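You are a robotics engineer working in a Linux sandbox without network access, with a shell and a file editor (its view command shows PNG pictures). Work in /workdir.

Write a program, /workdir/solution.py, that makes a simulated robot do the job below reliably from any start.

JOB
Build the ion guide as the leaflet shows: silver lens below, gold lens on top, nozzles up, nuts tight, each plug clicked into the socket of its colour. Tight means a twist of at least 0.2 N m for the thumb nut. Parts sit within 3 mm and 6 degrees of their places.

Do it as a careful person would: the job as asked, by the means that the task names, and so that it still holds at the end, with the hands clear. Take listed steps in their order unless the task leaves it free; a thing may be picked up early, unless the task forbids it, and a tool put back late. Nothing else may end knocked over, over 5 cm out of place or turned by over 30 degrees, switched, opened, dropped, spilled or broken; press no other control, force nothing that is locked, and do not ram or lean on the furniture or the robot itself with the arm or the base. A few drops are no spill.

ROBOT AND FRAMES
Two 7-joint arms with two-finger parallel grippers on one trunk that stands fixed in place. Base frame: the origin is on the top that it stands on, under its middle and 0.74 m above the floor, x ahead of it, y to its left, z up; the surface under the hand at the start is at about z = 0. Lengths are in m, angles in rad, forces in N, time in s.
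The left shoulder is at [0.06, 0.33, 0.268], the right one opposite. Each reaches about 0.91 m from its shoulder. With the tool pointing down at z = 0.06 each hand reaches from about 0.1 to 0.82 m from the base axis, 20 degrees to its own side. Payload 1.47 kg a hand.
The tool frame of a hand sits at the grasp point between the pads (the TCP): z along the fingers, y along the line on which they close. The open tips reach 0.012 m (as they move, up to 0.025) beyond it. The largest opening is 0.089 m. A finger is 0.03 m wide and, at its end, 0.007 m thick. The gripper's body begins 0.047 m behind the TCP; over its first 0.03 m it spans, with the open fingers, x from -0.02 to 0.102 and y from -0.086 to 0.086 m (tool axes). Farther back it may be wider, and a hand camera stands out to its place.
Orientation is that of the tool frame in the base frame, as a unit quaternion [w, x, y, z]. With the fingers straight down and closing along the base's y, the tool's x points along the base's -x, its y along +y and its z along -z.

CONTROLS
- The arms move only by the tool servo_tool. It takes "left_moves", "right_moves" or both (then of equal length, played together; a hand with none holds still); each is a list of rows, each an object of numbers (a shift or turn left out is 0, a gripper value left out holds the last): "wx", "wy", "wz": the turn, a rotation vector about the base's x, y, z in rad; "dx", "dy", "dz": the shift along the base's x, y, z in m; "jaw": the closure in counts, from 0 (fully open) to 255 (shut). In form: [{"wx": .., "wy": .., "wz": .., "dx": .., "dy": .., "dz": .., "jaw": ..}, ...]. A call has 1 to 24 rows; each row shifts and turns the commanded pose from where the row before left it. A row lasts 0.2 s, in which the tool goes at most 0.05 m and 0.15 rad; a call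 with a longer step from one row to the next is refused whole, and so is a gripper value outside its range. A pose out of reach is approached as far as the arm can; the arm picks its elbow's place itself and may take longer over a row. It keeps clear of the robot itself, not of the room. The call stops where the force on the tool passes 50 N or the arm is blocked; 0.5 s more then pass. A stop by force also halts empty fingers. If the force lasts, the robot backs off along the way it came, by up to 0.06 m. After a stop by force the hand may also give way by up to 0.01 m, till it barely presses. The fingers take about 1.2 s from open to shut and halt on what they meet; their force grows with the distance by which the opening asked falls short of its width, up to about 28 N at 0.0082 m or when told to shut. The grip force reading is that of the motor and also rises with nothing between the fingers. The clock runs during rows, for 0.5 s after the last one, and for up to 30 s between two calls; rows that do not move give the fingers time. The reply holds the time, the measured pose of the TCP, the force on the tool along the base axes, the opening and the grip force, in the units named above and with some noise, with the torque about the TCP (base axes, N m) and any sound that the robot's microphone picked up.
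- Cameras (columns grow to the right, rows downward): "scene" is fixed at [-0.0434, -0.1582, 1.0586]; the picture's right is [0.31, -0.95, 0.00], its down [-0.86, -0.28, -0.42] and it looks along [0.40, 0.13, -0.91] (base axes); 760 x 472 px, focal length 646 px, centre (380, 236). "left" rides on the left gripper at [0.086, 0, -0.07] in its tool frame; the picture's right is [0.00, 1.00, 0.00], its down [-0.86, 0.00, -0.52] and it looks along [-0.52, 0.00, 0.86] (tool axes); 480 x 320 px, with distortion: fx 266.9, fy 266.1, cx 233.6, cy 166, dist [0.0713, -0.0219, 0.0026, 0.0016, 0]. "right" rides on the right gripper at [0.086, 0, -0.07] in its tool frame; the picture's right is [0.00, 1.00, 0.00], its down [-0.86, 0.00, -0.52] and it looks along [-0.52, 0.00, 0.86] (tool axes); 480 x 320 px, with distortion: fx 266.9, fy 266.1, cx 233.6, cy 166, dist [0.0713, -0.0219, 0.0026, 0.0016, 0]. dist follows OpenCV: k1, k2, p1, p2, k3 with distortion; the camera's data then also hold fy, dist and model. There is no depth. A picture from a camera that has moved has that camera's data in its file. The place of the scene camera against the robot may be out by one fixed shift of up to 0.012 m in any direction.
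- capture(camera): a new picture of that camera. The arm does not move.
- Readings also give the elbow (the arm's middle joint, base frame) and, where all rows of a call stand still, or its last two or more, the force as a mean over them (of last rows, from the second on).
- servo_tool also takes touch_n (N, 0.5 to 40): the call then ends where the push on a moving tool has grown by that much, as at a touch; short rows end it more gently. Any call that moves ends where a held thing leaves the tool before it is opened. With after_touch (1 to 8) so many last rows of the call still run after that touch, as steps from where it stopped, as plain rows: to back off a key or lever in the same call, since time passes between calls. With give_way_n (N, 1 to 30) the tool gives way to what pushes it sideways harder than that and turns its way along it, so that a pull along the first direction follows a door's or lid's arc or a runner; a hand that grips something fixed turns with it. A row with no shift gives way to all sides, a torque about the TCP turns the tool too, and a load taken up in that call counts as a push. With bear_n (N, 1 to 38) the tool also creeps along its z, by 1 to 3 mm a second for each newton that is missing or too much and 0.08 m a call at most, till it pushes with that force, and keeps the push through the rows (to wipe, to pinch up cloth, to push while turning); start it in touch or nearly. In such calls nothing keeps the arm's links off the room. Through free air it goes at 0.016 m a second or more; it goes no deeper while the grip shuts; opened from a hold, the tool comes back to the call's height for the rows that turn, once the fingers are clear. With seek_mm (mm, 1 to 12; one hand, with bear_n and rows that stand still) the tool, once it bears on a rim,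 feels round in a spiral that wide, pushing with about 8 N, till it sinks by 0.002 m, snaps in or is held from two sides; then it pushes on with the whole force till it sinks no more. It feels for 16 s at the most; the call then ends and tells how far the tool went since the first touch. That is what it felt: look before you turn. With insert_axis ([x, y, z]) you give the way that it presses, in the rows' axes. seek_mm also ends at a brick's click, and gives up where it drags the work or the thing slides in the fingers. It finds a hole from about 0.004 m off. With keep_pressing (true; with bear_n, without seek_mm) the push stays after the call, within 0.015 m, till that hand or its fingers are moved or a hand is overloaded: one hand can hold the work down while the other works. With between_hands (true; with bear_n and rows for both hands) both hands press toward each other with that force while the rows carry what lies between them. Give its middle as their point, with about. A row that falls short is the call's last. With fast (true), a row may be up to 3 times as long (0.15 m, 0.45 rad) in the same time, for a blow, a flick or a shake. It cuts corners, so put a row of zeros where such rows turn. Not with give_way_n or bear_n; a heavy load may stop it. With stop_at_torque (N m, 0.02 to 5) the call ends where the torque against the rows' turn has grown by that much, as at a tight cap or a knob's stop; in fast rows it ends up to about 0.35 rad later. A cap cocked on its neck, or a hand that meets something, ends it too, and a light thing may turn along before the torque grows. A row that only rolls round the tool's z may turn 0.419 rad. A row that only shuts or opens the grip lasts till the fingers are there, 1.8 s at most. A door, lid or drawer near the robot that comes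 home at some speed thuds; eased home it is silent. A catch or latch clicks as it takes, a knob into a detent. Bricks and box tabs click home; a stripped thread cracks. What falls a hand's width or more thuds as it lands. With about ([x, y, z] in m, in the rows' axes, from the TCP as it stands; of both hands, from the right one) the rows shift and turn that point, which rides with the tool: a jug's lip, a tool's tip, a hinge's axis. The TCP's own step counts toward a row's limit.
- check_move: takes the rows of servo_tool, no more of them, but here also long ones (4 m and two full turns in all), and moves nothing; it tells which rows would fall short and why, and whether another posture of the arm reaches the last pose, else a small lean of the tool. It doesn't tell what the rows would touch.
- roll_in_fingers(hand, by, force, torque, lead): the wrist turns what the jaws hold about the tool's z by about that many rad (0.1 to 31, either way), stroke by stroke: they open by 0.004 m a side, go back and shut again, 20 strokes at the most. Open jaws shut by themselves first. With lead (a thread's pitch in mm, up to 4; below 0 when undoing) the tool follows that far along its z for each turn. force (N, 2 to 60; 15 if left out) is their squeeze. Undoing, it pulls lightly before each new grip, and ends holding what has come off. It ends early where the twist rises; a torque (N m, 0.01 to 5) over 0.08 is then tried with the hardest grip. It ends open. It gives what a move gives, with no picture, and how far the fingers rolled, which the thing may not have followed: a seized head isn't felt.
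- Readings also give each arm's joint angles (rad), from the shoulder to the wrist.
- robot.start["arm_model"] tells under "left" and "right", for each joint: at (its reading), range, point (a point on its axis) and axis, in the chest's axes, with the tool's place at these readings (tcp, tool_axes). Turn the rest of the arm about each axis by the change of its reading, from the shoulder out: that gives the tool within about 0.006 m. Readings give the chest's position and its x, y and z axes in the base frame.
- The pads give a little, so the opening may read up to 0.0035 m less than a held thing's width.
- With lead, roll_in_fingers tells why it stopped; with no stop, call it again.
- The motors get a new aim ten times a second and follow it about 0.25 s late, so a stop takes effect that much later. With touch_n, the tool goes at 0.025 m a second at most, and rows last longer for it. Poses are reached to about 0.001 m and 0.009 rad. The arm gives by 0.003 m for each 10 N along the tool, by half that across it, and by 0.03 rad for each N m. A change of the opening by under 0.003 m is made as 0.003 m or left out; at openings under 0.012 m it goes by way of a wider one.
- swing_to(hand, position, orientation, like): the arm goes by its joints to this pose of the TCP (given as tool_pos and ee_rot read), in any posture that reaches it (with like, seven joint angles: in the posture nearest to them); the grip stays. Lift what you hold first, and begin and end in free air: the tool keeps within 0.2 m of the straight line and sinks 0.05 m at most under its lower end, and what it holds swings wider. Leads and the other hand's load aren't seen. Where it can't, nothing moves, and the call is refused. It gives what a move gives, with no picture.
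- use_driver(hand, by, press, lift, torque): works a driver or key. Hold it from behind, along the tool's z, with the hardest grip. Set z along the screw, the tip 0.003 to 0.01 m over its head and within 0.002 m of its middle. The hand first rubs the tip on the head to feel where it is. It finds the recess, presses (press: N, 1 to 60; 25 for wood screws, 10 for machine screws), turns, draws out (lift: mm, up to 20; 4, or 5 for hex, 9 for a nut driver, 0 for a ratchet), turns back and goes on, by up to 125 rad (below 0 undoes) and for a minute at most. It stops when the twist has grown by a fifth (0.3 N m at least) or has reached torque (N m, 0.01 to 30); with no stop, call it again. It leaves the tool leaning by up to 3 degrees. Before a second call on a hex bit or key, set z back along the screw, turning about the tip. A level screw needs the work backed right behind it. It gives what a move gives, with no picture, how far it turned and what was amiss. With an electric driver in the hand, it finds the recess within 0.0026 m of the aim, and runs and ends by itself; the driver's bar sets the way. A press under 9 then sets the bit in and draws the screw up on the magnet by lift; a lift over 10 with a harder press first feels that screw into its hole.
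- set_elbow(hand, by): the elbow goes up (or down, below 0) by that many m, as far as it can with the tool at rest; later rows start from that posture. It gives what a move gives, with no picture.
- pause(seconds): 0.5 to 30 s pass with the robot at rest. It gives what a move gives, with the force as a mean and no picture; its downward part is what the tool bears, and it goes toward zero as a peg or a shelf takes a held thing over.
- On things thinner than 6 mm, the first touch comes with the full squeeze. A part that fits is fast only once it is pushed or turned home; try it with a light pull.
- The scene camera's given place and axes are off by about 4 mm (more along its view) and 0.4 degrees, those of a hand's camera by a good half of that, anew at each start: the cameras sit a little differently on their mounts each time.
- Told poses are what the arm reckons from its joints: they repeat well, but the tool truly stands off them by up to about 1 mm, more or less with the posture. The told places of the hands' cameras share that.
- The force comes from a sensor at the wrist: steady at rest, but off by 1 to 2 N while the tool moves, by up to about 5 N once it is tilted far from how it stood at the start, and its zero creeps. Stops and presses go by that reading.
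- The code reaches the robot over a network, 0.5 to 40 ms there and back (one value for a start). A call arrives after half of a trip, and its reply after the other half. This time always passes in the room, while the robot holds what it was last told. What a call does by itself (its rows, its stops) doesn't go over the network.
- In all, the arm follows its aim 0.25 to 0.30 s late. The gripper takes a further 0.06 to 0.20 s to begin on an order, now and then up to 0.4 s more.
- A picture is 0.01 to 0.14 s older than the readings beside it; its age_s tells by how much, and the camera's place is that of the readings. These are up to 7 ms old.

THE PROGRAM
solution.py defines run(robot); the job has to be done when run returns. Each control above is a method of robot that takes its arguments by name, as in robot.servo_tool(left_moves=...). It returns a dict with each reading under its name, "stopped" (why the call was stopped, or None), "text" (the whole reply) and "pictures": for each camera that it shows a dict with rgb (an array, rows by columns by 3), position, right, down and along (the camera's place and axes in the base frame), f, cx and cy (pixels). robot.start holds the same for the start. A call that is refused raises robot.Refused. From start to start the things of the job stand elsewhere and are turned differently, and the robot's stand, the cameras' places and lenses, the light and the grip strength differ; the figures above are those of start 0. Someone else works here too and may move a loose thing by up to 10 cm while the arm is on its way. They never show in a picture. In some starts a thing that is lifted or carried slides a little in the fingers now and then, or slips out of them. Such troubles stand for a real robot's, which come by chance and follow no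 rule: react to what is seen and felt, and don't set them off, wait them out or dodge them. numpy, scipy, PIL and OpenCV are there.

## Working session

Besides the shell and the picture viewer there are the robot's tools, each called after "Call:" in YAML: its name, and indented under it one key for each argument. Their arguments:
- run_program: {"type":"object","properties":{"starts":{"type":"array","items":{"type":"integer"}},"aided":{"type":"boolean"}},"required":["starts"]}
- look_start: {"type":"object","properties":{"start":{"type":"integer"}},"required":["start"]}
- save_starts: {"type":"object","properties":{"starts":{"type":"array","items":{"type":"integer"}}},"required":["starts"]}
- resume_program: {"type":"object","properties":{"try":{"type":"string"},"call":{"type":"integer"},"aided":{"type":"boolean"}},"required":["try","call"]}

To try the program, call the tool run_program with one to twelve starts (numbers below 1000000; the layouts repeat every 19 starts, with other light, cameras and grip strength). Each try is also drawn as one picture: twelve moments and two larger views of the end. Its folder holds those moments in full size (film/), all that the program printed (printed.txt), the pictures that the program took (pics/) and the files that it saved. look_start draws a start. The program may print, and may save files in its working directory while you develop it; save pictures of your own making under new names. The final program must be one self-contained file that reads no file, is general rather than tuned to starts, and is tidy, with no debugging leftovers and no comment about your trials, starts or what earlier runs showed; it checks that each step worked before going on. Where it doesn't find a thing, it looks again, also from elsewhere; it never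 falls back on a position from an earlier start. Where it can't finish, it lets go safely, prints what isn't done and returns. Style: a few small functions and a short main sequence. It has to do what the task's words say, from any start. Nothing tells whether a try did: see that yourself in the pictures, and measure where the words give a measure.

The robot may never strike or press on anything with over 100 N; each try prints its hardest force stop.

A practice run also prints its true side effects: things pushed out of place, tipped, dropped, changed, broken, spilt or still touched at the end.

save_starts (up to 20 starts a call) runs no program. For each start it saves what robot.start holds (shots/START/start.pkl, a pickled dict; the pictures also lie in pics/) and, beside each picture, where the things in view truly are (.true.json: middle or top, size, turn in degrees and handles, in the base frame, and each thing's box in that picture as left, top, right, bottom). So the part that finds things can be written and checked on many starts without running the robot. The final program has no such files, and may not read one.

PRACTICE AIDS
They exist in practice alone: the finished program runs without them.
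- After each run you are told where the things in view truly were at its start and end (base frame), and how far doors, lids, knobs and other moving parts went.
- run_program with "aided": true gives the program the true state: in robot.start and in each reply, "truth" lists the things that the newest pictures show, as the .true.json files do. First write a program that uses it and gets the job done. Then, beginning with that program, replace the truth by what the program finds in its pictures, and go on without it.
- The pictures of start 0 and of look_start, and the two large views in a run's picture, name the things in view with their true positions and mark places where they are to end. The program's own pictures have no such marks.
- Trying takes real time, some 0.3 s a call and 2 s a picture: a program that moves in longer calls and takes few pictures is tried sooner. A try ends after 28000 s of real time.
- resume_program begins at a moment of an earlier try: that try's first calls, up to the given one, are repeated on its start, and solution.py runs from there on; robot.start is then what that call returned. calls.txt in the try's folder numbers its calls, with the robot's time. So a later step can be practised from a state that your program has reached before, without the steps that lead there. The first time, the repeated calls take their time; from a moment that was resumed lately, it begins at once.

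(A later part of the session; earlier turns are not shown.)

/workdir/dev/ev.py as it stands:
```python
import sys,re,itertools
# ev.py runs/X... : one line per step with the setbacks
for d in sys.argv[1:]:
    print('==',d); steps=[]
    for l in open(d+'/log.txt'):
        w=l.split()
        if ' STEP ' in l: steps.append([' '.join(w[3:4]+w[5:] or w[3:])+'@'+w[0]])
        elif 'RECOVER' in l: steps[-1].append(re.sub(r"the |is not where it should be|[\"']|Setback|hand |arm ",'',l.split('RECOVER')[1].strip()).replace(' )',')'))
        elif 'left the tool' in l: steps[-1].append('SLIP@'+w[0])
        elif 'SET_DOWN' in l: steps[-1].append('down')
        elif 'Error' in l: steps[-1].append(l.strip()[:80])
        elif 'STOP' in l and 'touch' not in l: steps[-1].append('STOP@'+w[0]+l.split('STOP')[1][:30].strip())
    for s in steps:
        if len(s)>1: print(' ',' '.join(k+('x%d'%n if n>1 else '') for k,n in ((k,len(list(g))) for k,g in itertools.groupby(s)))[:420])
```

Call:
run_program:
  starts: [86,90,91,93,94,78,80,84]
  aided: true

```text
start 86: the program ran to its end; ended at 611 s after 447 calls; force stops 0; side effects: none; picture: runs/027_start86/film.png
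truly, at the start (base frame, m): guide flange middle [0.301, -0.092, 0.089], turned -92.0 degrees; entrance lens middle [0.286, 0.08, 0.021], turned -87.0 degrees; exit lens middle [0.366, 0.085, 0.021], turned -87.0 degrees; rod yoke middle [0.17, 0.287, 0.005], turned 67.0 degrees; rod yoke middle [0.215, -0.242, 0.005], turned 83.0 degrees; lens spacer middle [0.321, 0.28, 0.006], turned -120.0 degrees; lens spacer middle [0.133, 0.032, 0.006], turned -2.0 degrees; lens spacer middle [0.376, 0.219, 0.006], turned -101.0 degrees; lens spacer middle [0.147, -0.206, 0.006], turned -118.0 degrees; pole rod middle [0.404, -0.252, 0.057], turned -92.0 degrees; pole rod middle [0.403, -0.298, 0.057], turned -92.0 degrees; pole rod middle [0.401, -0.344, 0.057], turned -92.0 degrees; pole rod middle [0.4, -0.39, 0.057], turned -92.0 degrees; thumb nut middle [0.474, -0.373, 0.01], turned 150.0 degrees; thumb nut middle [0.368, -0.479, 0.01], turned -121.0 degrees; red shorting plug middle [0.293, -0.232, 0.007], turned 100.0 degrees
truly, at the end (base frame, m): guide flange middle [0.3, -0.093, 0.089], turned -91.0 degrees; entrance lens middle [0.286, 0.08, 0.021], turned -87.0 degrees; exit lens middle [0.366, 0.085, 0.021], turned -87.0 degrees; rod yoke middle [0.3, -0.094, 0.033], turned 89.0 degrees; rod yoke middle [0.3, -0.094, 0.023], turned -91.0 degrees; lens spacer middle [0.321, 0.28, 0.006], turned -120.0 degrees; lens spacer middle [0.133, 0.032, 0.006], turned -2.0 degrees; lens spacer middle [0.376, 0.219, 0.006], turned -101.0 degrees; lens spacer middle [0.147, -0.206, 0.006], turned -118.0 degrees; pole rod middle [0.404, -0.252, 0.057], turned -92.0 degrees; pole rod middle [0.403, -0.298, 0.057], turned -92.0 degrees; pole rod middle [0.401, -0.344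, 0.057], turned -92.0 degrees; pole rod middle [0.4, -0.39, 0.057], turned -92.0 degrees; thumb nut middle [0.474, -0.373, 0.01], turned 150.0 degrees; thumb nut middle [0.368, -0.479, 0.01], turned -121.0 degrees; red shorting plug middle [0.252, -0.067, 0.036], turned 151.0 degrees

start 90: the program ran to its end; ended at 404 s after 273 calls; force stops 0; side effects: none; picture: runs/027_start90/film.png
truly, at the start (base frame, m): guide flange middle [0.341, 0.133, 0.089], turned 12.0 degrees; entrance lens middle [0.27, 0.355, 0.021], turned -100.0 degrees; exit lens middle [0.349, 0.341, 0.021], turned -100.0 degrees; rod yoke middle [0.171, 0.075, 0.005], turned -85.0 degrees; lens spacer middle [-0.001, 0.257, 0.006], turned 7.0 degrees; lens spacer middle [0.19, 0.232, 0.006], turned -36.0 degrees; pole rod middle [0.322, 0.008, 0.057], turned -80.0 degrees; pole rod middle [0.331, -0.037, 0.057], turned -80.0 degrees; pole rod middle [0.339, -0.082, 0.057], turned -80.0 degrees; pole rod middle [0.347, -0.127, 0.057], turned -80.0 degrees; thumb nut middle [0.385, -0.192, 0.01], turned -102.0 degrees; thumb nut middle [0.411, -0.112, 0.01], turned 160.0 degrees; red shorting plug middle [0.11, 0.014, 0.007], turned 88.0 degrees; blue shorting plug middle [0.252, 0.025, 0.007], turned -32.0 degrees; ion guide leaflet middle [0.536, 0.142, 0.133], turned -89.0 degrees; rod stand middle [0.335, -0.06, 0.012], turned -80.0 degrees
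truly, at the end (base frame, m): guide flange middle [0.341, 0.133, 0.089], turned 12.0 degrees; entrance lens middle [0.27, 0.355, 0.021], turned -100.0 degrees; exit lens middle [0.349, 0.341, 0.021], turned -100.0 degrees; rod yoke middle [0.341, 0.133, 0.023], turned 12.0 degrees; rod yoke middle [0.341, 0.133, 0.033], turned -168.0 degrees; lens spacer middle [-0.001, 0.257, 0.006], turned 7.0 degrees; lens spacer middle [0.19, 0.232, 0.006], turned -36.0 degrees; lens spacer middle [0.091, 0.426, 0.006], turned 3.0 degrees; pole rod middle [0.322, 0.008, 0.057], turned -80.0 degrees; pole rod middle [0.331, -0.037, 0.057], turned -80.0 degrees; pole rod middle [0.339, -0.082, 0.057], turned -80.0 degrees; pole rod middle [0.347, -0.127, 0.057], turned -80.0 degrees; thumb nut middle [0.385, -0.192, 0.01], turned -102.0 degrees; thumb nut middle [0.411, -0.112, 0.01], turned 160.0 degrees; red shorting plug middle [0.325, 0.081, 0.036], turned -152.0 degrees; blue shorting plug middle [0.376, 0.091, 0.036], turned -78.0 degrees

start 91: the program ran to its end; ended at 445 s after 304 calls; force stops 0; side effects: none; picture: runs/027_start91/film.png
truly, at the start (base frame, m): guide flange middle [0.359, -0.111, 0.089], turned 169.0 degrees; entrance lens middle [0.335, 0.094, 0.021], turned -97.0 degrees; exit lens middle [0.415, 0.084, 0.021], turned -97.0 degrees; rod yoke middle [0.228, -0.081, 0.005], turned -89.0 degrees; rod yoke middle [0.127, -0.206, 0.005], turned -155.0 degrees; lens spacer middle [0.103, 0.055, 0.006], turned 136.0 degrees; lens spacer middle [0.175, 0.21, 0.006], turned -6.0 degrees; lens spacer middle [0.116, 0.261, 0.006], turned 115.0 degrees; lens spacer middle [0.192, 0.035, 0.006], turned 104.0 degrees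; pole rod middle [0.385, -0.253, 0.057], turned -68.0 degrees; pole rod middle [0.402, -0.296, 0.057], turned -68.0 degrees; pole rod middle [0.419, -0.339, 0.057], turned -68.0 degrees; pole rod middle [0.436, -0.381, 0.057], turned -68.0 degrees; thumb nut middle [0.194, -0.416, 0.01], turned 31.0 degrees; red shorting plug middle [0.553, -0.374, 0.007], turned 11.0 degrees; blue shorting plug middle [0.203, -0.335, 0.007], turned 45.0 degrees
truly, at the end (base frame, m): guide flange middle [0.358, -0.112, 0.089], turned 169.0 degrees; entrance lens middle [0.335, 0.094, 0.021], turned -97.0 degrees; exit lens middle [0.415, 0.084, 0.021], turned -97.0 degrees; rod yoke middle [0.358, -0.112, 0.023], turned -11.0 degrees; rod yoke middle [0.358, -0.112, 0.033], turned -11.0 degrees; lens spacer middle [0.103, 0.055, 0.006], turned 136.0 degrees; lens spacer middle [0.175, 0.21, 0.006], turned -6.0 degrees; lens spacer middle [0.116, 0.261, 0.006], turned 115.0 degrees; lens spacer middle [0.192, 0.035, 0.006], turned 104.0 degrees; pole rod middle [0.385, -0.253, 0.057], turned -68.0 degrees; pole rod middle [0.402, -0.296, 0.057], turned -68.0 degrees; pole rod middle [0.419, -0.339, 0.057], turned -68.0 degrees; pole rod middle [0.436, -0.381, 0.057], turned -68.0 degrees; thumb nut middle [0.305, -0.522, 0.01], turned -10.0 degrees; thumb nut middle [0.194, -0.416, 0.01], turned 31.0 degrees; red shorting plug middle [0.393, -0.069, 0.036], turned -175.0 degrees

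start 93: the program ran to its end; ended at 486 s after 347 calls; force stops 0; side effects: none; picture: runs/027_start93/film.png
truly, at the start (base frame, m): guide flange middle [0.402, -0.115, 0.089], turned 170.0 degrees; entrance lens middle [0.347, 0.088, 0.021], turned -104.0 degrees; exit lens middle [0.425, 0.069, 0.021], turned -104.0 degrees; rod yoke middle [0.361, 0.293, 0.005], turned 22.0 degrees; rod yoke middle [0.08, -0.179, 0.005], turned 114.0 degrees; lens spacer middle [0.172, 0.356, 0.006], turned -159.0 degrees; lens spacer middle [0.073, 0.223, 0.006], turned -139.0 degrees; lens spacer middle [0.243, 0.201, 0.006], turned 145.0 degrees; lens spacer middle [0.211, 0.111, 0.006], turned -159.0 degrees; pole rod middle [0.403, -0.234, 0.057], turned -93.0 degrees; pole rod middle [0.4, -0.28, 0.057], turned -93.0 degrees; pole rod middle [0.398, -0.326, 0.057], turned -93.0 degrees; pole rod middle [0.395, -0.372, 0.057], turned -93.0 degrees; thumb nut middle [0.279, -0.313, 0.01], turned -60.0 degrees; thumb nut middle [0.205, -0.172, 0.01], turned -107.0 degrees; red shorting plug middle [0.466, -0.337, 0.007], turned -139.0 degrees
truly, at the end (base frame, m): guide flange middle [0.402, -0.115, 0.089], turned 170.0 degrees; entrance lens middle [0.347, 0.088, 0.021], turned -104.0 degrees; exit lens middle [0.425, 0.069, 0.021], turned -104.0 degrees; rod yoke middle [0.402, -0.115, 0.023], turned -11.0 degrees; rod yoke middle [0.402, -0.115, 0.033], turned 170.0 degrees; lens spacer middle [0.172, 0.356, 0.006], turned -159.0 degrees; lens spacer middle [0.073, 0.223, 0.006], turned -139.0 degrees; lens spacer middle [0.243, 0.201, 0.006], turned 145.0 degrees; lens spacer middle [0.211, 0.111, 0.006], turned -159.0 degrees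; pole rod middle [0.403, -0.234, 0.057], turned -93.0 degrees; pole rod middle [0.4, -0.28, 0.057], turned -93.0 degrees; pole rod middle [0.398, -0.326, 0.057], turned -93.0 degrees; pole rod middle [0.395, -0.372, 0.057], turned -93.0 degrees; thumb nut middle [0.279, -0.313, 0.01], turned -60.0 degrees; thumb nut middle [0.205, -0.172, 0.01], turned -107.0 degrees; red shorting plug middle [0.436, -0.072, 0.036], turned 121.0 degrees

start 94: the program ran to its end; ended at 364 s after 273 calls; force stops 0; side effects: none; picture: runs/027_start94/film.png
truly, at the start (base frame, m): guide flange middle [0.359, -0.126, 0.089], turned -18.0 degrees; entrance lens middle [0.288, 0.102, 0.021], turned -90.0 degrees; exit lens middle [0.368, 0.101, 0.021], turned -90.0 degrees; rod yoke middle [0.128, -0.033, 0.005], turned -31.0 degrees; rod yoke middle [0.197, -0.463, 0.005], turned -88.0 degrees; lens spacer middle [0.27, 0.359, 0.006], turned -87.0 degrees; lens spacer middle [0.237, 0.233, 0.006], turned -80.0 degrees; lens spacer middle [0.354, 0.208, 0.006], turned 113.0 degrees; lens spacer middle [0.228, -0.114, 0.006], turned -67.0 degrees; pole rod middle [0.408, -0.299, 0.057], turned -99.0 degrees; pole rod middle [0.401, -0.344, 0.057], turned -99.0 degrees; pole rod middle [0.394, -0.39, 0.057], turned -99.0 degrees; pole rod middle [0.388, -0.435, 0.057], turned -99.0 degrees; thumb nut middle [0.117, -0.437, 0.01], turned -61.0 degrees; thumb nut middle [0.316, -0.493, 0.01], turned 1.0 degrees; red shorting plug middle [0.198, -0.368, 0.007], turned 149.0 degrees
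truly, at the end (base frame, m): guide flange middle [0.359, -0.126, 0.089], turned -18.0 degrees; entrance lens middle [0.288, 0.102, 0.021], turned -90.0 degrees; exit lens middle [0.368, 0.101, 0.021], turned -90.0 degrees; rod yoke middle [0.36, -0.126, 0.023], turned -18.0 degrees; rod yoke middle [0.359, -0.126, 0.033], turned -18.0 degrees; lens spacer middle [0.27, 0.359, 0.006], turned -87.0 degrees; lens spacer middle [0.237, 0.233, 0.006], turned -80.0 degrees; lens spacer middle [0.354, 0.208, 0.006], turned 113.0 degrees; lens spacer middle [0.228, -0.114, 0.006], turned -67.0 degrees; pole rod middle [0.408, -0.299, 0.057], turned -99.0 degrees; pole rod middle [0.401, -0.344, 0.057], turned -99.0 degrees; pole rod middle [0.394, -0.39, 0.057], turned -99.0 degrees; pole rod middle [0.388, -0.435, 0.057], turned -99.0 degrees; thumb nut middle [0.117, -0.437, 0.01], turned -61.0 degrees; thumb nut middle [0.316, -0.493, 0.01], turned 1.0 degrees; red shorting plug middle [0.32, -0.163, 0.036], turned -73.0 degrees

start 78: the program ran to its end; ended at 468 s after 312 calls; force stops 0; side effects: none; picture: runs/027_start78/film.png
truly, at the start (base frame, m): guide flange middle [0.278, 0.085, 0.089], turned -93.0 degrees; entrance lens middle [0.292, 0.268, 0.021], turned -80.0 degrees; exit lens middle [0.371, 0.281, 0.021], turned -80.0 degrees; rod yoke middle [0.045, 0.172, 0.005], turned 93.0 degrees; rod yoke middle [0.281, -0.064, 0.005], turned -178.0 degrees; lens spacer middle [0.168, 0.093, 0.006], turned 75.0 degrees; lens spacer middle [0.454, 0.425, 0.006], turned -126.0 degrees; lens spacer middle [0.279, 0.427, 0.006], turned -41.0 degrees; lens spacer middle [0.32, 0.538, 0.006], turned -138.0 degrees; pole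 rod middle [0.397, -0.039, 0.057], turned -93.0 degrees; pole rod middle [0.395, -0.085, 0.057], turned -93.0 degrees; pole rod middle [0.392, -0.131, 0.057], turned -93.0 degrees; pole rod middle [0.39, -0.177, 0.057], turned -93.0 degrees; thumb nut middle [0.055, -0.101, 0.01], turned -173.0 degrees; thumb nut middle [0.319, -0.306, 0.01], turned 28.0 degrees; red shorting plug middle [0.234, -0.236, 0.007], turned 49.0 degrees
truly, at the end (base frame, m): guide flange middle [0.278, 0.085, 0.089], turned -93.0 degrees; entrance lens middle [0.292, 0.268, 0.021], turned -80.0 degrees; exit lens middle [0.371, 0.281, 0.021], turned -80.0 degrees; rod yoke middle [0.278, 0.085, 0.033], turned 87.0 degrees; rod yoke middle [0.278, 0.085, 0.023], turned -94.0 degrees; lens spacer middle [0.168, 0.093, 0.006], turned 75.0 degrees; lens spacer middle [0.454, 0.425, 0.006], turned -126.0 degrees; lens spacer middle [0.279, 0.427, 0.006], turned -41.0 degrees; lens spacer middle [0.32, 0.538, 0.006], turned -138.0 degrees; pole rod middle [0.397, -0.039, 0.057], turned -93.0 degrees; pole rod middle [0.395, -0.085, 0.057], turned -93.0 degrees; pole rod middle [0.392, -0.131, 0.057], turned -93.0 degrees; pole rod middle [0.39, -0.177, 0.057], turned -93.0 degrees; thumb nut middle [0.055, -0.101, 0.01], turned -173.0 degrees; thumb nut middle [0.319, -0.306, 0.01], turned 28.0 degrees; red shorting plug middle [0.232, 0.113, 0.036], turned -108.0 degrees

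start 80: the program ran to its end; ended at 509 s after 362 calls; force stops 0; side effects: none; picture: runs/027_start80/film.png
truly, at the start (base frame, m): guide flange middle [0.318, -0.112, 0.089], turned -107.0 degrees; entrance lens middle [0.345, 0.128, 0.021], turned -104.0 degrees; exit lens middle [0.422, 0.108, 0.021], turned -104.0 degrees; rod yoke middle [0.115, -0.087, 0.005], turned -174.0 degrees; rod yoke middle [0.037, -0.447, 0.005], turned -25.0 degrees; lens spacer middle [0.21, 0.151, 0.006], turned -45.0 degrees; lens spacer middle [0.263, 0.144, 0.006], turned 72.0 degrees; lens spacer middle [0.116, 0.027, 0.006], turned 131.0 degrees; lens spacer middle [0.258, 0.3, 0.006], turned 165.0 degrees; pole rod middle [0.403, -0.306, 0.057], turned -102.0 degrees; pole rod middle [0.393, -0.351, 0.057], turned -102.0 degrees; pole rod middle [0.384, -0.396, 0.057], turned -102.0 degrees; pole rod middle [0.374, -0.441, 0.057], turned -102.0 degrees; thumb nut middle [0.003, -0.255, 0.01], turned -98.0 degrees; red shorting plug middle [0.244, -0.315, 0.007], turned -25.0 degrees; blue shorting plug middle [0.506, -0.405, 0.007], turned 161.0 degrees
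truly, at the end (base frame, m): guide flange middle [0.318, -0.112, 0.089], turned -107.0 degrees; entrance lens middle [0.345, 0.128, 0.021], turned -104.0 degrees; exit lens middle [0.422, 0.108, 0.021], turned -104.0 degrees; rod yoke middle [0.318, -0.112, 0.023], turned -107.0 degrees; rod yoke middle [0.319, -0.113, 0.033], turned 73.0 degrees; lens spacer middle [0.21, 0.151, 0.006], turned -45.0 degrees; lens spacer middle [0.263, 0.144, 0.006], turned 72.0 degrees; lens spacer middle [0.116, 0.027, 0.006], turned 131.0 degrees; lens spacer middle [0.258, 0.3, 0.006], turned 165.0 degrees; pole rod middle [0.403, -0.306, 0.057], turned -102.0 degrees; pole rod middle [0.393, -0.351, 0.057], turned -102.0 degrees; pole rod middle [0.384, -0.396, 0.057], turned -102.0 degrees; pole rod middle [0.374, -0.441, 0.057], turned -102.0 degrees; thumb nut middle [0.239, -0.409, 0.01], turned -32.0 degrees; thumb nut middle [0.003, -0.255, 0.01], turned -98.0 degrees; red shorting plug middle [0.28, -0.073, 0.036], turned 118.0 degrees

start 84: the program ran to its end; ended at 639 s after 449 calls; force stops 0; side effects: none; picture: runs/027_start84/film.png
truly, at the start (base frame, m): guide flange middle [0.338, 0.071, 0.089], turned -14.0 degrees; entrance lens middle [0.325, 0.272, 0.021], turned -109.0 degrees; exit lens middle [0.401, 0.247, 0.021], turned -109.0 degrees; rod yoke middle [0.095, 0.142, 0.005], turned -177.0 degrees; rod yoke middle [0.099, -0.036, 0.005], turned 82.0 degrees; lens spacer middle [0.177, 0.318, 0.006], turned -96.0 degrees; lens spacer middle [0.209, 0.109, 0.006], turned -100.0 degrees; lens spacer middle [0.28, 0.452, 0.006], turned 132.0 degrees; lens spacer middle [0.226, 0.373, 0.006], turned -83.0 degrees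; pole rod middle [0.362, -0.08, 0.057], turned -75.0 degrees; pole rod middle [0.375, -0.125, 0.057], turned -75.0 degrees; pole rod middle [0.387, -0.169, 0.057], turned -75.0 degrees; pole rod middle [0.399, -0.213, 0.057], turned -75.0 degrees; thumb nut middle [0.262, -0.089, 0.01], turned 179.0 degrees; thumb nut middle [0.208, -0.382, 0.01], turned -110.0 degrees; red shorting plug middle [0.184, -0.019, 0.007], turned 119.0 degrees
truly, at the end (base frame, m): guide flange middle [0.338, 0.071, 0.089], turned -14.0 degrees; entrance lens middle [0.325, 0.272, 0.021], turned -109.0 degrees; exit lens middle [0.401, 0.247, 0.021], turned -109.0 degrees; rod yoke middle [0.338, 0.071, 0.033], turned 166.0 degrees; rod yoke middle [0.338, 0.071, 0.023], turned 166.0 degrees; lens spacer middle [0.177, 0.318, 0.006], turned -96.0 degrees; lens spacer middle [0.209, 0.109, 0.006], turned -100.0 degrees; lens spacer middle [0.28, 0.452, 0.006], turned 132.0 degrees; lens spacer middle [0.226, 0.373, 0.006], turned -83.0 degrees; pole rod middle [0.362, -0.08, 0.057], turned -75.0 degrees; pole rod middle [0.375, -0.125, 0.057], turned -75.0 degrees; pole rod middle [0.387, -0.169, 0.057], turned -75.0 degrees; pole rod middle [0.399, -0.213, 0.057], turned -75.0 degrees; thumb nut middle [0.262, -0.089, 0.01], turned 179.0 degrees; thumb nut middle [0.208, -0.382, 0.01], turned -110.0 degrees; red shorting plug middle [0.301, 0.031, 0.036], turned -44.0 degrees
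```

```bash
cd /workdir; python dev/ev.py runs/027_*; for d in runs/027_*; do grep -A2 "SEEK" $d/log.txt | grep -v "^--" | cut -c1-330; done | sed 's/  */ /g' | head -70
```

```text
== runs/027_start78
  0 red plug@105 down
  1 blue plug@152 down Blocked(left cant get down there) downx2
  3 yoke@264 down
== runs/027_start80
  0 red plug@105 down
  1 blue plug@151 Missing(blue plug) downx2
  3 yoke@312 down
== runs/027_start84
  1 blue plug@135 downx3
  2 yoke@211 Blocked(right found no way)x2 SLIP@228 Missing(yoke)x2 down
  3 yoke@388 Blocked(right found no way)x4 down
== runs/027_start86
  0 red plug@105 Missing(flange)
  1 blue plug@179 downx2
  3 yoke@282 Blocked(left cant get down there)x2 Missing(yoke)x2 down
== runs/027_start90
  0 red plug@105 down
  1 blue plug@151 down Blocked(left cant get down there) down Blocked(left cant get down there) down
== runs/027_start91
  0 red plug@105 down
  1 blue plug@151 downx2
  3 yoke@252 Blocked(left found no way) down
== runs/027_start93
  0 red plug@105 down
  1 blue plug@151 Missing(blue plug) down
  3 yoke@295 down
== runs/027_start94
  1 blue plug@135 down
  3 yoke@221 down
148 220 SEEK [ -1.5 0.1 -11.1] snap | clock: 219.9 left_tool_pos: [0.2194, 0.0927, 0.0454] left_ee_rot: [0.375, -0.438, 0.79, 0.207] left_contact_force: [-0.4, 0.6, 1.4] left_mean force: [-0.88, 1.09, 11.82] left_ft_torque: [-0.07, -0.02, 0.02] left_opening: 0.0135 left_finger_force: 28.1 left_joint angles: [1.316, 0.297, 0.07
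150 221 held red plug q 0.25 moved [-0.5 0. -0.4] [ 0. 0. -0.] err [ 0.2 0.2 -0.5] tilt 1 yaw -108.0
150 221 measure flange q 0.31 moved [-0.9 -0.5 0.4] [-0.001 0.001 0.005] err [ 0.5 -0.6 0.4] tilt 0 yaw -93.0
230 355 SEEK [-1.3 -0.6 -9.4] snap | clock: 354.8 left_tool_pos: [0.217, 0.0412, 0.0457] left_ee_rot: [0.359, -0.443, 0.797, 0.198] left_contact_force: [0.1, 0.5, 1.7] left_mean force: [-2.15, 0.66, 12.01] left_ft_torque: [-0.16, -0.02, 0.03] left_opening: 0.0135 left_finger_force: 28.0 left_joint angles: [1.391, 0.38, 0.023, 2.
232 356 held blue plug q 0.43 moved [-0.3 -0. -0.4] [ 0. 0.001 -0. ] 
232 356 measure flange q 0.33 moved [-1.6 -0.7 0.3] [-0.001 0.001 -0.002] err [-0. -0.8 0.3] tilt 0 yaw -93.0
147 204 SEEK [ -0.3 0.9 -11.4] snap | clock: 204.2 left_tool_pos: [0.2722, 0.5424, 0.3292] left_ee_rot: [0.001, 0.925, 0.381, 0.0] left_contact_force: [-0.1, -0.4, 0.0] left_mean force: [-0.06, -0.23, 0.01] left_ft_torque: [0.04, -0.02, 0.01] left_opening: 0.0887 left_finger_force: 0.0 left_joint angles: [-0.757, -0.609, -0.02
149 205 held red plug q 0.54 moved [-1. 0. -1.] [ 0. 0.002 -0. ] err [-0.4 -0.8 -0. ] tilt 1 yaw 118.0
149 205 measure flange q 0.33 moved [ 0.2 -0.2 0.3] [-0.001 0. -0.01 ] err [-0.4 -0.1 0.3] tilt 0 yaw -107.0
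131 172 SEEK [ 1.8 -1.5 -12.5] snap | clock: 172.4 left_tool_pos: [0.2722, 0.5423, 0.33] left_ee_rot: [0.002, 0.924, 0.383, 0.002] left_contact_force: [-0.1, 0.0, 0.1] left_mean force: [-0.01, -0.14, 0.12] left_ft_torque: [0.01, -0.01, 0.0] left_opening: 0.0889 left_finger_force: 0.1 left_joint angles: [-0.764, -0.613, -0.017,
133 174 held red plug q 0.58 moved [-1.2 0. -1.2] [ 0. -0.001 -0. ] err [-1.9 1.6 -0.8] tilt 0 yaw -44.0
133 174 measure flange q 0.59 moved [ 0.7 -0. 0.4] [-0.001 0. 0.001] err [-0.1 0.5 0.4] tilt 0 yaw -14.0
131 169 SEEK [ -0.8 1.2 -14.1] snap | clock: 169.2 left_tool_pos: [0.2722, 0.5425, 0.3295] left_ee_rot: [-0.001, 0.924, 0.383, 0.002] left_contact_force: [0.1, 0.3, 0.1] left_mean force: [0.09, 0.15, -0.04] left_ft_torque: [-0.05, 0.02, 0.0] left_opening: 0.0888 left_finger_force: 0.1 left_joint angles: [-0.759, -0.614, -0.019
133 170 held red plug q 0.38 moved [-1.5 0. -3.3] [-0. 0.04 0. ] err [0.2 0.1 0. ] tilt 0 yaw 116.0
133 170 measure flange q 0.20 moved [-0.8 1.2 0.4] [ 0. 0.001 -0. ] err [-0.4 0.9 0.4] tilt 0 yaw -92.0
175 224 SEEK [ -1.6 0.7 -13.6] snap | clock: 224.5 left_tool_pos: [0.272, 0.5424, 0.3302] left_ee_rot: [0.001, 0.924, 0.383, 0.0] left_contact_force: [0.0, 0.0, -0.4] left_mean force: [-0.1, -0.03, -0.26] left_ft_torque: [-0.01, -0.01, 0.0] left_opening: 0.0888 left_finger_force: 0.1 left_joint angles: [-0.759, -0.611, -0.021,
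177 226 held red plug q 0.18 moved [-1.2 -0. -1.4] [ 0. 0. -0.] err [ 1.1 -0.3 -0.5] tilt 0 yaw 151.0
177 226 measure flange q 0.28 moved [-1.2 0.9 0.3] [ 0. -0.001 0.016] err [-1. 0.4 0.3] tilt 0 yaw -91.0
247 326 SEEK [-1.3 0.3 -7.7] snap | clock: 326.0 left_tool_pos: [0.2727, 0.5424, 0.3301] left_ee_rot: [0.001, 0.924, 0.383, -0.001] left_contact_force: [-0.2, -0.4, -0.2] left_mean force: [-0.09, -0.39, -0.08] left_ft_torque: [0.04, -0.02, 0.0] left_opening: 0.0216 left_finger_force: 0.1 left_joint angles: [-0.759, -0.606, -0.0
249 327 held blue plug q 0.35 moved [ 0. 0. -0.] [-0. 0.001 0. ] 
249 327 measure flange q 0.45 moved [-1.6 1.8 1.2] [0.001 0.001 0.006] err [-0.9 0.8 1.2] tilt 0 yaw -91.0
147 218 SEEK [-1.3 0.4 -9.7] snap | clock: 218.4 left_tool_pos: [0.2719, 0.5423, 0.3301] left_ee_rot: [0.001, 0.923, 0.384, -0.001] left_contact_force: [0.2, -0.1, -0.3] left_mean force: [0.21, -0.11, -0.55] left_ft_torque: [0.03, 0.04, -0.02] left_opening: 0.0887 left_finger_force: 0.1 left_joint angles: [-0.757, -0.607, -0.02
149 219 held red plug q 0.39 moved [-0.6 -0. -0.6] [ 0. 0.001 -0. ] err [ 0.3 -0.8 0. ] tilt 2 yaw -175.0
149 219 measure flange q 0.32 moved [-0.1 0.6 0.6] [-0. 0. 0.001] err [ 0.9 -0.7 0.6] tilt 0 yaw 169.0
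217 325 SEEK [-0.3 -2.9 -7.2] snap | clock: 324.9 left_tool_pos: [0.272, 0.5423, 0.3301] left_ee_rot: [-0.001, 0.923, 0.385, 0.0] left_contact_force: [0.6, 0.0, -0.4] left_mean force: [0.4, -0.08, -0.32] left_ft_torque: [0.02, 0.08, -0.01] left_opening: 0.0218 left_finger_force: 0.1 left_joint angles: [-0.759, -0.611, -0.017, 2.
219 326 held blue plug q 0.45 moved [0.5 0. 0.2] [-0. 0.002 0. ] 
219 326 measure flange q 0.49 moved [-0.9 0.8 0.8] [-0. -0. 0.007] err [-0.5 1.2 0.8] tilt 0 yaw 169.0
147 210 SEEK [ -1.3 1. -13.7] snap | clock: 210.2 left_tool_pos: [0.2719, 0.542, 0.3302] left_ee_rot: [-0.001, 0.924, 0.381, 0.002] left_contact_force: [0.1, -0.2, -0.4] left_mean force: [0.26, -0.15, -0.39] left_ft_torque: [0.03, 0.02, 0.01] left_opening: 0.0887 left_finger_force: 0.0 left_joint angles: [-0.757, -0.614, -0.0
149 211 held red plug q 0.50 moved [-2.1 -0. -2.3] [ 0. -0.002 -0. ] err [ 0.6 -1.4 -0.4] tilt 0 yaw 121.0
149 211 measure flange q 0.27 moved [0.1 1.2 0.9] [-0. -0.001 0.017] err [0.1 0.9 0.9] tilt 0 yaw 170.0
260 359 SEEK [-0.3 -0.4 -6.9] snap | clock: 359.3 left_tool_pos: [0.2722, 0.5422, 0.3309] left_ee_rot: [0.0, 0.923, 0.385, 0.001] left_contact_force: [0.2, -0.4, -0.4] left_mean force: [0.03, -0.4, -0.38] left_ft_torque: [0.06, 0.04, -0.01] left_opening: 0.0887 left_finger_force: 0.0 left_joint angles: [-0.761, -0.611, -0.017, 2
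262 360 held blue plug q 0.38 moved [-0.6 0. -0.7] [ 0. 0. -0.] 
262 360 measure flange q 0.55 moved [-0.6 0.9 1.1] [ 0. -0. -0.006] err [-0.8 1. 1.1] tilt 0 yaw 170.0
131 173 SEEK [ 0.2 -0.2 -13.7] snap | clock: 173.4 left_tool_pos: [0.2728, 0.5416, 0.3302] left_ee_rot: [-0.001, 0.924, 0.383, -0.001] left_contact_force: [-0.3, 0.1, -0.2] left_mean force: [-0.25, 0.05, -0.22] left_ft_torque: [-0.01, -0.05, 0.02] left_opening: 0.0888 left_finger_force: 0.1 left_joint angles: [-0.756, -0.611, 
133 174 held red plug q 0.52 moved [-2.7 0. -3.2] [-0. 0.046 0. ] err [-0.7 -0.1 0.4] tilt 0 yaw -73.0
133 174 measure flange q 0.31 moved [-0.1 -0.4 1. ] [-0. 0.001 0.006] err [ 0.4 -0.4 1. ] tilt 0 yaw -18.0
183 247 SEEK [-0.5 -0.5 -7.6] snap | clock: 247.0 left_tool_pos: [0.2728, 0.5416, 0.3302] left_ee_rot: [-0.001, 0.924, 0.383, -0.001] left_contact_force: [0.0, 0.0, -0.2] left_mean force: [-0.06, -0.01, -0.2] left_ft_torque: [-0.01, -0.01, 0.02] left_opening: 0.0888 left_finger_force: 0.0 left_joint angles: [-0.756, -0.611, -0.0
185 248 held blue plug q 0.45 moved [ 0.4 -0. -1.8] [-0. 0.076 0. ] 
185 248 measure flange q 0.59 moved [ 0.3 -0.1 0.3] [ 0. 0.001 -0.004] err [ 0.5 -0.5 0.3] tilt 0 yaw -18.0
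```

```bash
cd /workdir; wc -l src/*; cat src/a_geometry.py src/b_parts.py
```

```text
  163 src/a_geometry.py
  119 src/b_parts.py
  210 src/c_vision.py
  193 src/d_arm.py
   94 src/e_bench.py
  255 src/f_plan.py
  161 src/g_look.py
  231 src/h_skills.py
  135 src/i_main.py
 1561 total
"""Builds the ion guide: finds the parts with the hand cameras and stacks them in the leaflet's order."""
import collections
import contextlib
import copy
import functools
import itertools
import re

import cv2
import numpy as np
from scipy import fft
from scipy.spatial.transform import Rotation


# ---------------------------------------------------------------- poses (4 x 4 matrices, metres)

def frame(axes=np.eye(3), origin=(0, 0, 0)):
    pose = np.eye(4)
    pose[:3, :3], pose[:3, 3] = axes, origin
    return pose


def twist(v):
    """The pose of a shift v[:3] and a rotation vector v[3:]."""
    return frame(cv2.Rodrigues(np.array(v[3:6], float))[0], v[:3])


def shift(x=0.0, y=0.0, z=0.0):
    return frame(origin=(x, y, z))


def spin(angle):
    return twist([0, 0, 0, 0, 0, angle])


def pitch(angle):
    return twist([0, 0, 0, 0, angle, 0])


def inverse(pose):
    return np.linalg.inv(pose)


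def apply(pose, points):
    return np.asarray(points) @ pose[:3, :3].T + pose[:3, 3]


def length(v):
    return np.linalg.norm(v, axis=-1)


def turn_between(a, b):
    """The rotation vector, in the base frame, that turns pose a into pose b."""
    return Rotation.from_matrix(b[:3, :3] @ a[:3, :3].T).as_rotvec()


def halfway(a, b):
    return frame(twist([0, 0, 0, *turn_between(a, b) / 2])[:3, :3] @ a[:3, :3], (a + b)[:3, 3] / 2)


def wrap(angle):
    return (angle + np.pi) % (2 * np.pi) - np.pi


# ---------------------------------------------------------------- shapes

def block(size_x, size_y, corner, z0, z1, x=0, y=0):
    """An upright block with rounded corners, given in mm."""
    return np.array([x, y, (z0 + z1) / 2, size_x / 2, size_y / 2, (z1 - z0) / 2, corner]) / 1000


def post(diameter, z0, z1, x=0, y=0):
    return block(diameter, diameter, diameter / 2, z0, z1, x, y)


def rims(solid, step=0.004):
    """Points on the lower and upper rim of a block, and the rim's direction at each."""
    hx, hy, hz, radius = solid[3:]
    a = np.radians(np.arange(0, 91, 5) + 90 * np.arange(4)[:, None])
    corners = np.array([[1, 1], [-1, 1], [-1, -1], [1, -1]])[:, None] * [hx - radius, hy - radius]
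    ring = (corners + radius * np.stack([np.cos(a), np.sin(a)], -1)).reshape(-1, 2)
    ring, a = np.vstack([ring, ring[:1]]), np.append(a, 2 * np.pi)
    run = np.append(0, np.cumsum(length(np.diff(ring, axis=0))))
    count = int(np.clip(run[-1] / step, 20, 120))
    at = (np.arange(count) + 0.5) * run[-1] / count
    x, y, a = (np.tile(np.interp(at, run, v), 2) for v in (ring[:, 0], ring[:, 1], a))
    return solid[:3] + np.c_[x, y, np.repeat([-hz, hz], count)], np.c_[-np.sin(a), np.cos(a), 0 * a]


def skin(solid):
    """Points on a block's rims and on eight upright lines between them."""
    points = rims(solid)[0]
    feet = np.array_split(points, 2)[0][::len(points) // 16]
    return np.vstack([points, *(feet + [0, 0, z] for z in np.arange(0.008, 2 * solid[5], 0.008))])


def flanks(solid, eye):
    """Points on the two upright lines that bound a block as seen from the eye."""
    hx, hy, hz, radius = solid[3:]
    heights = np.linspace(-hz, hz, int(np.clip(hz / 0.0015, 3, 40)) + 2)[1:-1]
    lines = [np.zeros((0, 3))]
    for sign in np.array([[1, 1], [-1, 1], [-1, -1], [1, -1]]):
        centre = solid[:2] + sign * [hx - radius, hy - radius]
        sight = eye[:2] - centre
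        if length(sight) > radius:
            for a in np.arctan2(sight[1], sight[0]) + np.array([1, -1]) * np.arccos(radius / length(sight)):
                normal = np.array([np.cos(a), np.sin(a)])
                if (normal * sign > 0).all():
                    lines.append(np.c_[np.tile(centre + radius * normal, (len(heights), 1)), solid[2] + heights])
    return np.vstack(lines)


def depth_in(local, size):
    """Signed distance of points, given in a block's own frame, from its surface."""
    q = np.abs(local) - size[..., :3]
    x, y, z = q[..., 0] + size[..., 3], q[..., 1] + size[..., 3], q[..., 2]
    flat = np.hypot(np.maximum(x, 0), np.maximum(y, 0)) + np.minimum(np.maximum(x, y), 0) - size[..., 3]
    return np.hypot(np.maximum(flat, 0), np.maximum(z, 0)) + np.minimum(np.maximum(flat, z), 0)


class Shape:
    """A rigid body made of blocks, with round holes. Dim blocks show no edges that can be trusted."""

    def __init__(self, solids, holes=(), dim=()):
        self.solids, self.clear = np.array([*solids, *dim]), solids
        outlines = [rims(s) for s in [*solids, *holes]]
        self.points, self.tangents = (np.vstack(part) for part in zip(*outlines))
        self.skin = np.vstack([skin(s) for s in self.solids])
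        self.middle = (self.skin.min(0) + self.skin.max(0)) / 2
        self.extent = self.skin.max(0) - self.middle
        self.radius = length(self.skin - self.middle).max()

    def edges(self, eye):
        sides = np.vstack([flanks(s, eye) for s in self.clear])
        return np.vstack([self.points, sides]), np.vstack([self.tangents, np.tile([0, 0, 1], (len(sides), 1))])

    def distance(self, points):
        return depth_in(points - self.solids[:, None, :3], self.solids[:, None, 3:]).min(0)

    def hides(self, eye, points):
        """Which points the body hides from the eye."""
        start, half, sight = eye - self.solids[:, :3], self.solids[:, 3:6], points - eye + 1e-12
        enter, leave = 0.0, 1.0
        for axis in range(3):
            ends = [(side * half[:, axis] - start[:, axis])[:, None] / sight[:, axis] for side in (-1, 1)]
            enter, leave = np.maximum(enter, np.minimum(*ends)), np.minimum(leave, np.maximum(*ends))
        k, n = np.nonzero(enter < leave)
        along = enter[k, n] + np.linspace(0.1, 0.9, 5)[:, None] * (leave - enter)[k, n]
        inside = depth_in(start[k] + along[..., None] * sight[n], self.solids[k, 3:]).min(0) < -0.0002
        return np.bincount(n[inside], minlength=len(points)) > 0


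def clearance(shape, pose, bodies, enough=0.03):
    """How far a shape stays from the bodies (shape, pose), up to `enough`."""
    gap = enough
    for other, place in bodies:
        relative = inverse(place) @ pose
        if length(apply(relative, shape.middle) - other.middle) < shape.radius + other.radius + gap:
            for a, b, a_to_b in ((shape, other, relative), (other, shape, inverse(relative))):
                points = apply(a_to_b, a.skin)
                near = points[(np.abs(points - b.middle) < b.extent + gap).all(1)]
                gap = b.distance(near).min(initial=gap)
    return gap


# ---------------------------------------------------------------- the things on the table (mm)

STUD_X, SOCKET_X, SOCKET_Y = 45, 26, -48
ROD_HOLES, RACK_BORES = list(itertools.product((-10.6, 10.6), repeat=2)), (-69, -23, 23, 69)
LENS = Shape([block(114, 50, 18, 0, 4), post(20, 4, 12)],
             [post(6.8, 0, 4, -STUD_X), post(6.8, 0, 4, STUD_X), post(8, 0, 12)])
PLUG = Shape([post(4.8, 1, 9), post(13.4, 9.6, 32)])
SHAPES = {
    "flange": Shape([post(130.6, 17.2, 18), post(6, 18, 178, -STUD_X), post(6, 18, 178, STUD_X),
                     post(14, 18, 28, -SOCKET_X, SOCKET_Y), post(14, 18, 28, SOCKET_X, SOCKET_Y)],
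                    [post(8, 0, 18), post(5.4, 18, 28, -SOCKET_X, SOCKET_Y), post(5.4, 18, 28, SOCKET_X, SOCKET_Y)],
                    [post(130.4, 0, 17.2)]),
    "silver lens": LENS, "gold lens": LENS, "red plug": PLUG, "blue plug": PLUG,
    "yoke": Shape([block(114, 50, 18, 0, 10)], [post(6.8, 0, 10, -STUD_X), post(6.8, 0, 10, STUD_X), post(12, 0, 10),
                                                *(post(8.7, 0, 10, x, y) for x, y in ROD_HOLES)]),
    "spacer": Shape([post(16.7, 0, 12)], [post(6.6, 0, 12)]),
    "rod": Shape([post(5.4, 0, 108), post(8, 2, 106), post(16, 11, 99)]),
    "nut": Shape([post(15, 0, 8), post(26.3, 8, 20)], [post(6.6, 0, 20)]),
    "rack": Shape([block(186, 50, 8, 0, 24)], [post(17, 3, 24, x) for x in RACK_BORES]),
    "leaflet": Shape([block(324, 420, 1, -4, 0, 162)]),
    "stand": Shape([block(90, 40, 6, 0, 14)], [post(5.8, 0, 14, -25), post(5.8, 0, 14, 25)]),
    "tray": Shape([block(140, 150, 1, 0, 4), block(8, 136, 1, 4, 15, -25), block(8, 136, 1, 4, 15, 25)]),
}
STOCK = ["leaflet", "flange", "gold lens", *["yoke"] * 2, "silver lens", "tray", "rack", "stand",
         *["nut"] * 2, *["spacer"] * 4, "red plug", "blue plug"]
RACK_SLOTS = [shift(x / 1000, 0, 0.003) for x in RACK_BORES]
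STAND_SLOTS = [shift(x, 0, 0.005) for x in (-0.025, 0.025)]
TRAY_HEIGHT, STUD_TOP, LEAFLET_SLOPE = 0.015, 0.178, 0.955
ON_STUDS, PLUGS = ("silver lens", "gold lens", "yoke", "spacer", "nut"), ("red plug", "blue plug")
ROBOT_FEET = Shape([post(90, 0, 45), block(130, 60, 5, 45, 100, -10), post(50, 100, 1000, -20),
                    *(part for y in (-330, 330) for part in (post(126, 0, 10, 60, y), post(92, 10, 200, 60, y),
                                                             block(60, 60, 5, 0, 70, -10, y)))])
# The room round its own feet, mast and shoulders that the robot keeps a hand out of.
ROBOT_BERTH = Shape([post(100, 0, 45), block(140, 70, 10, 45, 105, -10), post(62, 100, 1000, -20),
                     *(block(128, 116, 2, 0, 45, 57, y) for y in (-330, 330)),
                     *(post(*size, 60, y) for y in (-330, 330)
                       for size in ((122, 45, 90), (106, 90, 205), (194, 205, 335)))])

# Lowest and highest brightness, red over green and green over blue (logarithms), against the table's.
PAINTS = {
    "red": [(-1.6, 0.45, -0.3), (0.6, 2.5, 0.3)], "blue": [(-1.6, -0.5, -2.5), (0.6, 0.1, -0.33)],
    "gold": [(-1.4, -0.05, 0.3), (1.0, 0.6, 3.0)], "tan": [(-1.2, 0.09, 0.13), (0.6, 0.35, 0.5)],
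    "cream": [(0.1, 0.0, 0.0), (2.0, 0.16, 0.2)], "silver": [(-0.4, -0.02, -0.04), (2.0, 0.14, 0.1)],
    "dark": [(-4.0, -0.1, -0.12), (-0.38, 0.16, 0.14)], "table": [(-0.5, -0.035, -0.035), (0.25, 0.035, 0.035)],
}


def patch(kind, index, *scales):
    """Rings of points inside one of a thing's blocks."""
    solid = SHAPES[kind].solids[index]
    rim = np.array_split(rims(solid)[0], 2)[1]
    return np.vstack([solid[:3] + (rim - solid[:3]) * [s, s, 0.5] for s in scales])


# Where each thing shows which paint, and how much that counts in telling it.
PLUG_BODY, PLUG_PIN = (np.outer(np.linspace(*ends, 7), [0, 0, 0.001]) for ends in ((12, 30), (3, 7)))
COLOURS = {
    "flange": {"red": (patch("flange", 3, 0.6), 0.6), "blue": (patch("flange", 4, 0.6), 0.6)},
    "red plug": {"red": (PLUG_BODY, 1), "gold": (PLUG_PIN, 0.4)},
    "blue plug": {"blue": (PLUG_BODY, 1), "gold": (PLUG_PIN, 0.4)},
    "silver lens": {"silver": (patch("silver lens", 0, 0.6, 0.85), 1)},
    "gold lens": {"gold": (patch("gold lens", 0, 0.6, 0.85), 1)},
    "yoke": {"cream": (patch("yoke", 0, 0.7, 0.85), 0.8)},
    "spacer": {"tan": (patch("spacer", 0, 0.72), 1)},
    "nut": {"dark": (patch("nut", 1, 0.5, 0.8), 1)},
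    "rod": {},
    "rack": {"dark": (patch("rack", 0, 0.85), 1)},
    "stand": {"dark": (patch("stand", 0, 0.8), 1)},
    "tray": {"dark": (patch("tray", 0, 0.95), 1)},
    "leaflet": {"cream": (patch("leaflet", 0, 0.97) * [0.3, 1, 1], 1)},
}


def lying(radius, middle):
    return shift(z=radius) @ pitch(-np.pi / 2) @ shift(z=-middle)


def turns(count, span=2 * np.pi):
    return np.arange(count) * span / count


# How each thing may rest, the usual way first: its pose, the height of the outline that shows best from above,
# and the turns to try.
UPRIGHT, UPSIDE_DOWN = np.eye(4), twist([0, 0, 0, np.pi, 0, 0])
LENS_RESTS = [(shift(z=z), z + 0.004, turns(30, np.pi)) for z in (TRAY_HEIGHT, 0)]
PLUG_RESTS = [(lying(0.007, 0.021), 0.007, turns(18)), (shift(z=0.033) @ UPSIDE_DOWN, 0.024, [0])]
RESTS = {
    "leaflet": [(pitch(-LEAFLET_SLOPE), 0.0, np.radians(np.arange(-24, 25, 2)))],
    "flange": [(UPRIGHT, 0.018, turns(48))],
    "tray": [(UPRIGHT, 0.004, turns(36, np.pi))],
    "rack": [(UPRIGHT, 0.024, turns(45, np.pi))],
    "stand": [(UPRIGHT, 0.014, turns(24, np.pi))],
    "silver lens": LENS_RESTS, "gold lens": LENS_RESTS, "red plug": PLUG_RESTS, "blue plug": PLUG_RESTS,
    "yoke": [(UPRIGHT, 0.010, turns(30, np.pi))],
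    "nut": [(UPRIGHT, 0.020, [0]), (shift(z=0.020) @ UPSIDE_DOWN, 0.012, [0]), (lying(0.0135, 0.014), 0.0135, turns(18))],
    "spacer": [(UPRIGHT, 0.012, [0]), (lying(0.0085, 0.006), 0.0085, turns(12, np.pi))],
    "rod": [(lying(0.008, 0.054), 0.008, turns(36, np.pi))],
}
LEDGES = (0.0, 0.011, 0.022)
LEANING_IN_BORE = [spin(turn) @ shift(-0.006, 0, 0.014) @ pitch(lean) for lean in (0.54, 0.79) for turn in turns(20)]


def fingertip(opening):
    """How far the fingertips reach beyond the TCP at an opening."""
    return np.sqrt(0.055 ** 2 - ((opening - 0.018) / 2) ** 2) - 0.030


@functools.lru_cache(maxsize=None)
def fingers(opening_mm):
    tip, gap = 1000 * fingertip(opening_mm / 1000), opening_mm / 2
    return Shape([block(size_x, outer - inner, 1, tip - top, tip - bottom, 0, side * (gap + (outer + inner) / 2))
                  for side in (-1, 1) for size_x, inner, outer, bottom, top in
                  ((30, 0, 7, 0, 12), (30, 0, 13, 12, 60), (38, 2, 42, 46, 85))])


HAND = Shape([block(54, 108, 10, -81, -47, 5), block(98, 108, 10, -150, -81, -8), post(96, -295, -150),
              block(52, 14, 1, -126, -82, 58), block(44, 36, 1, -100, -62, 91)])
```

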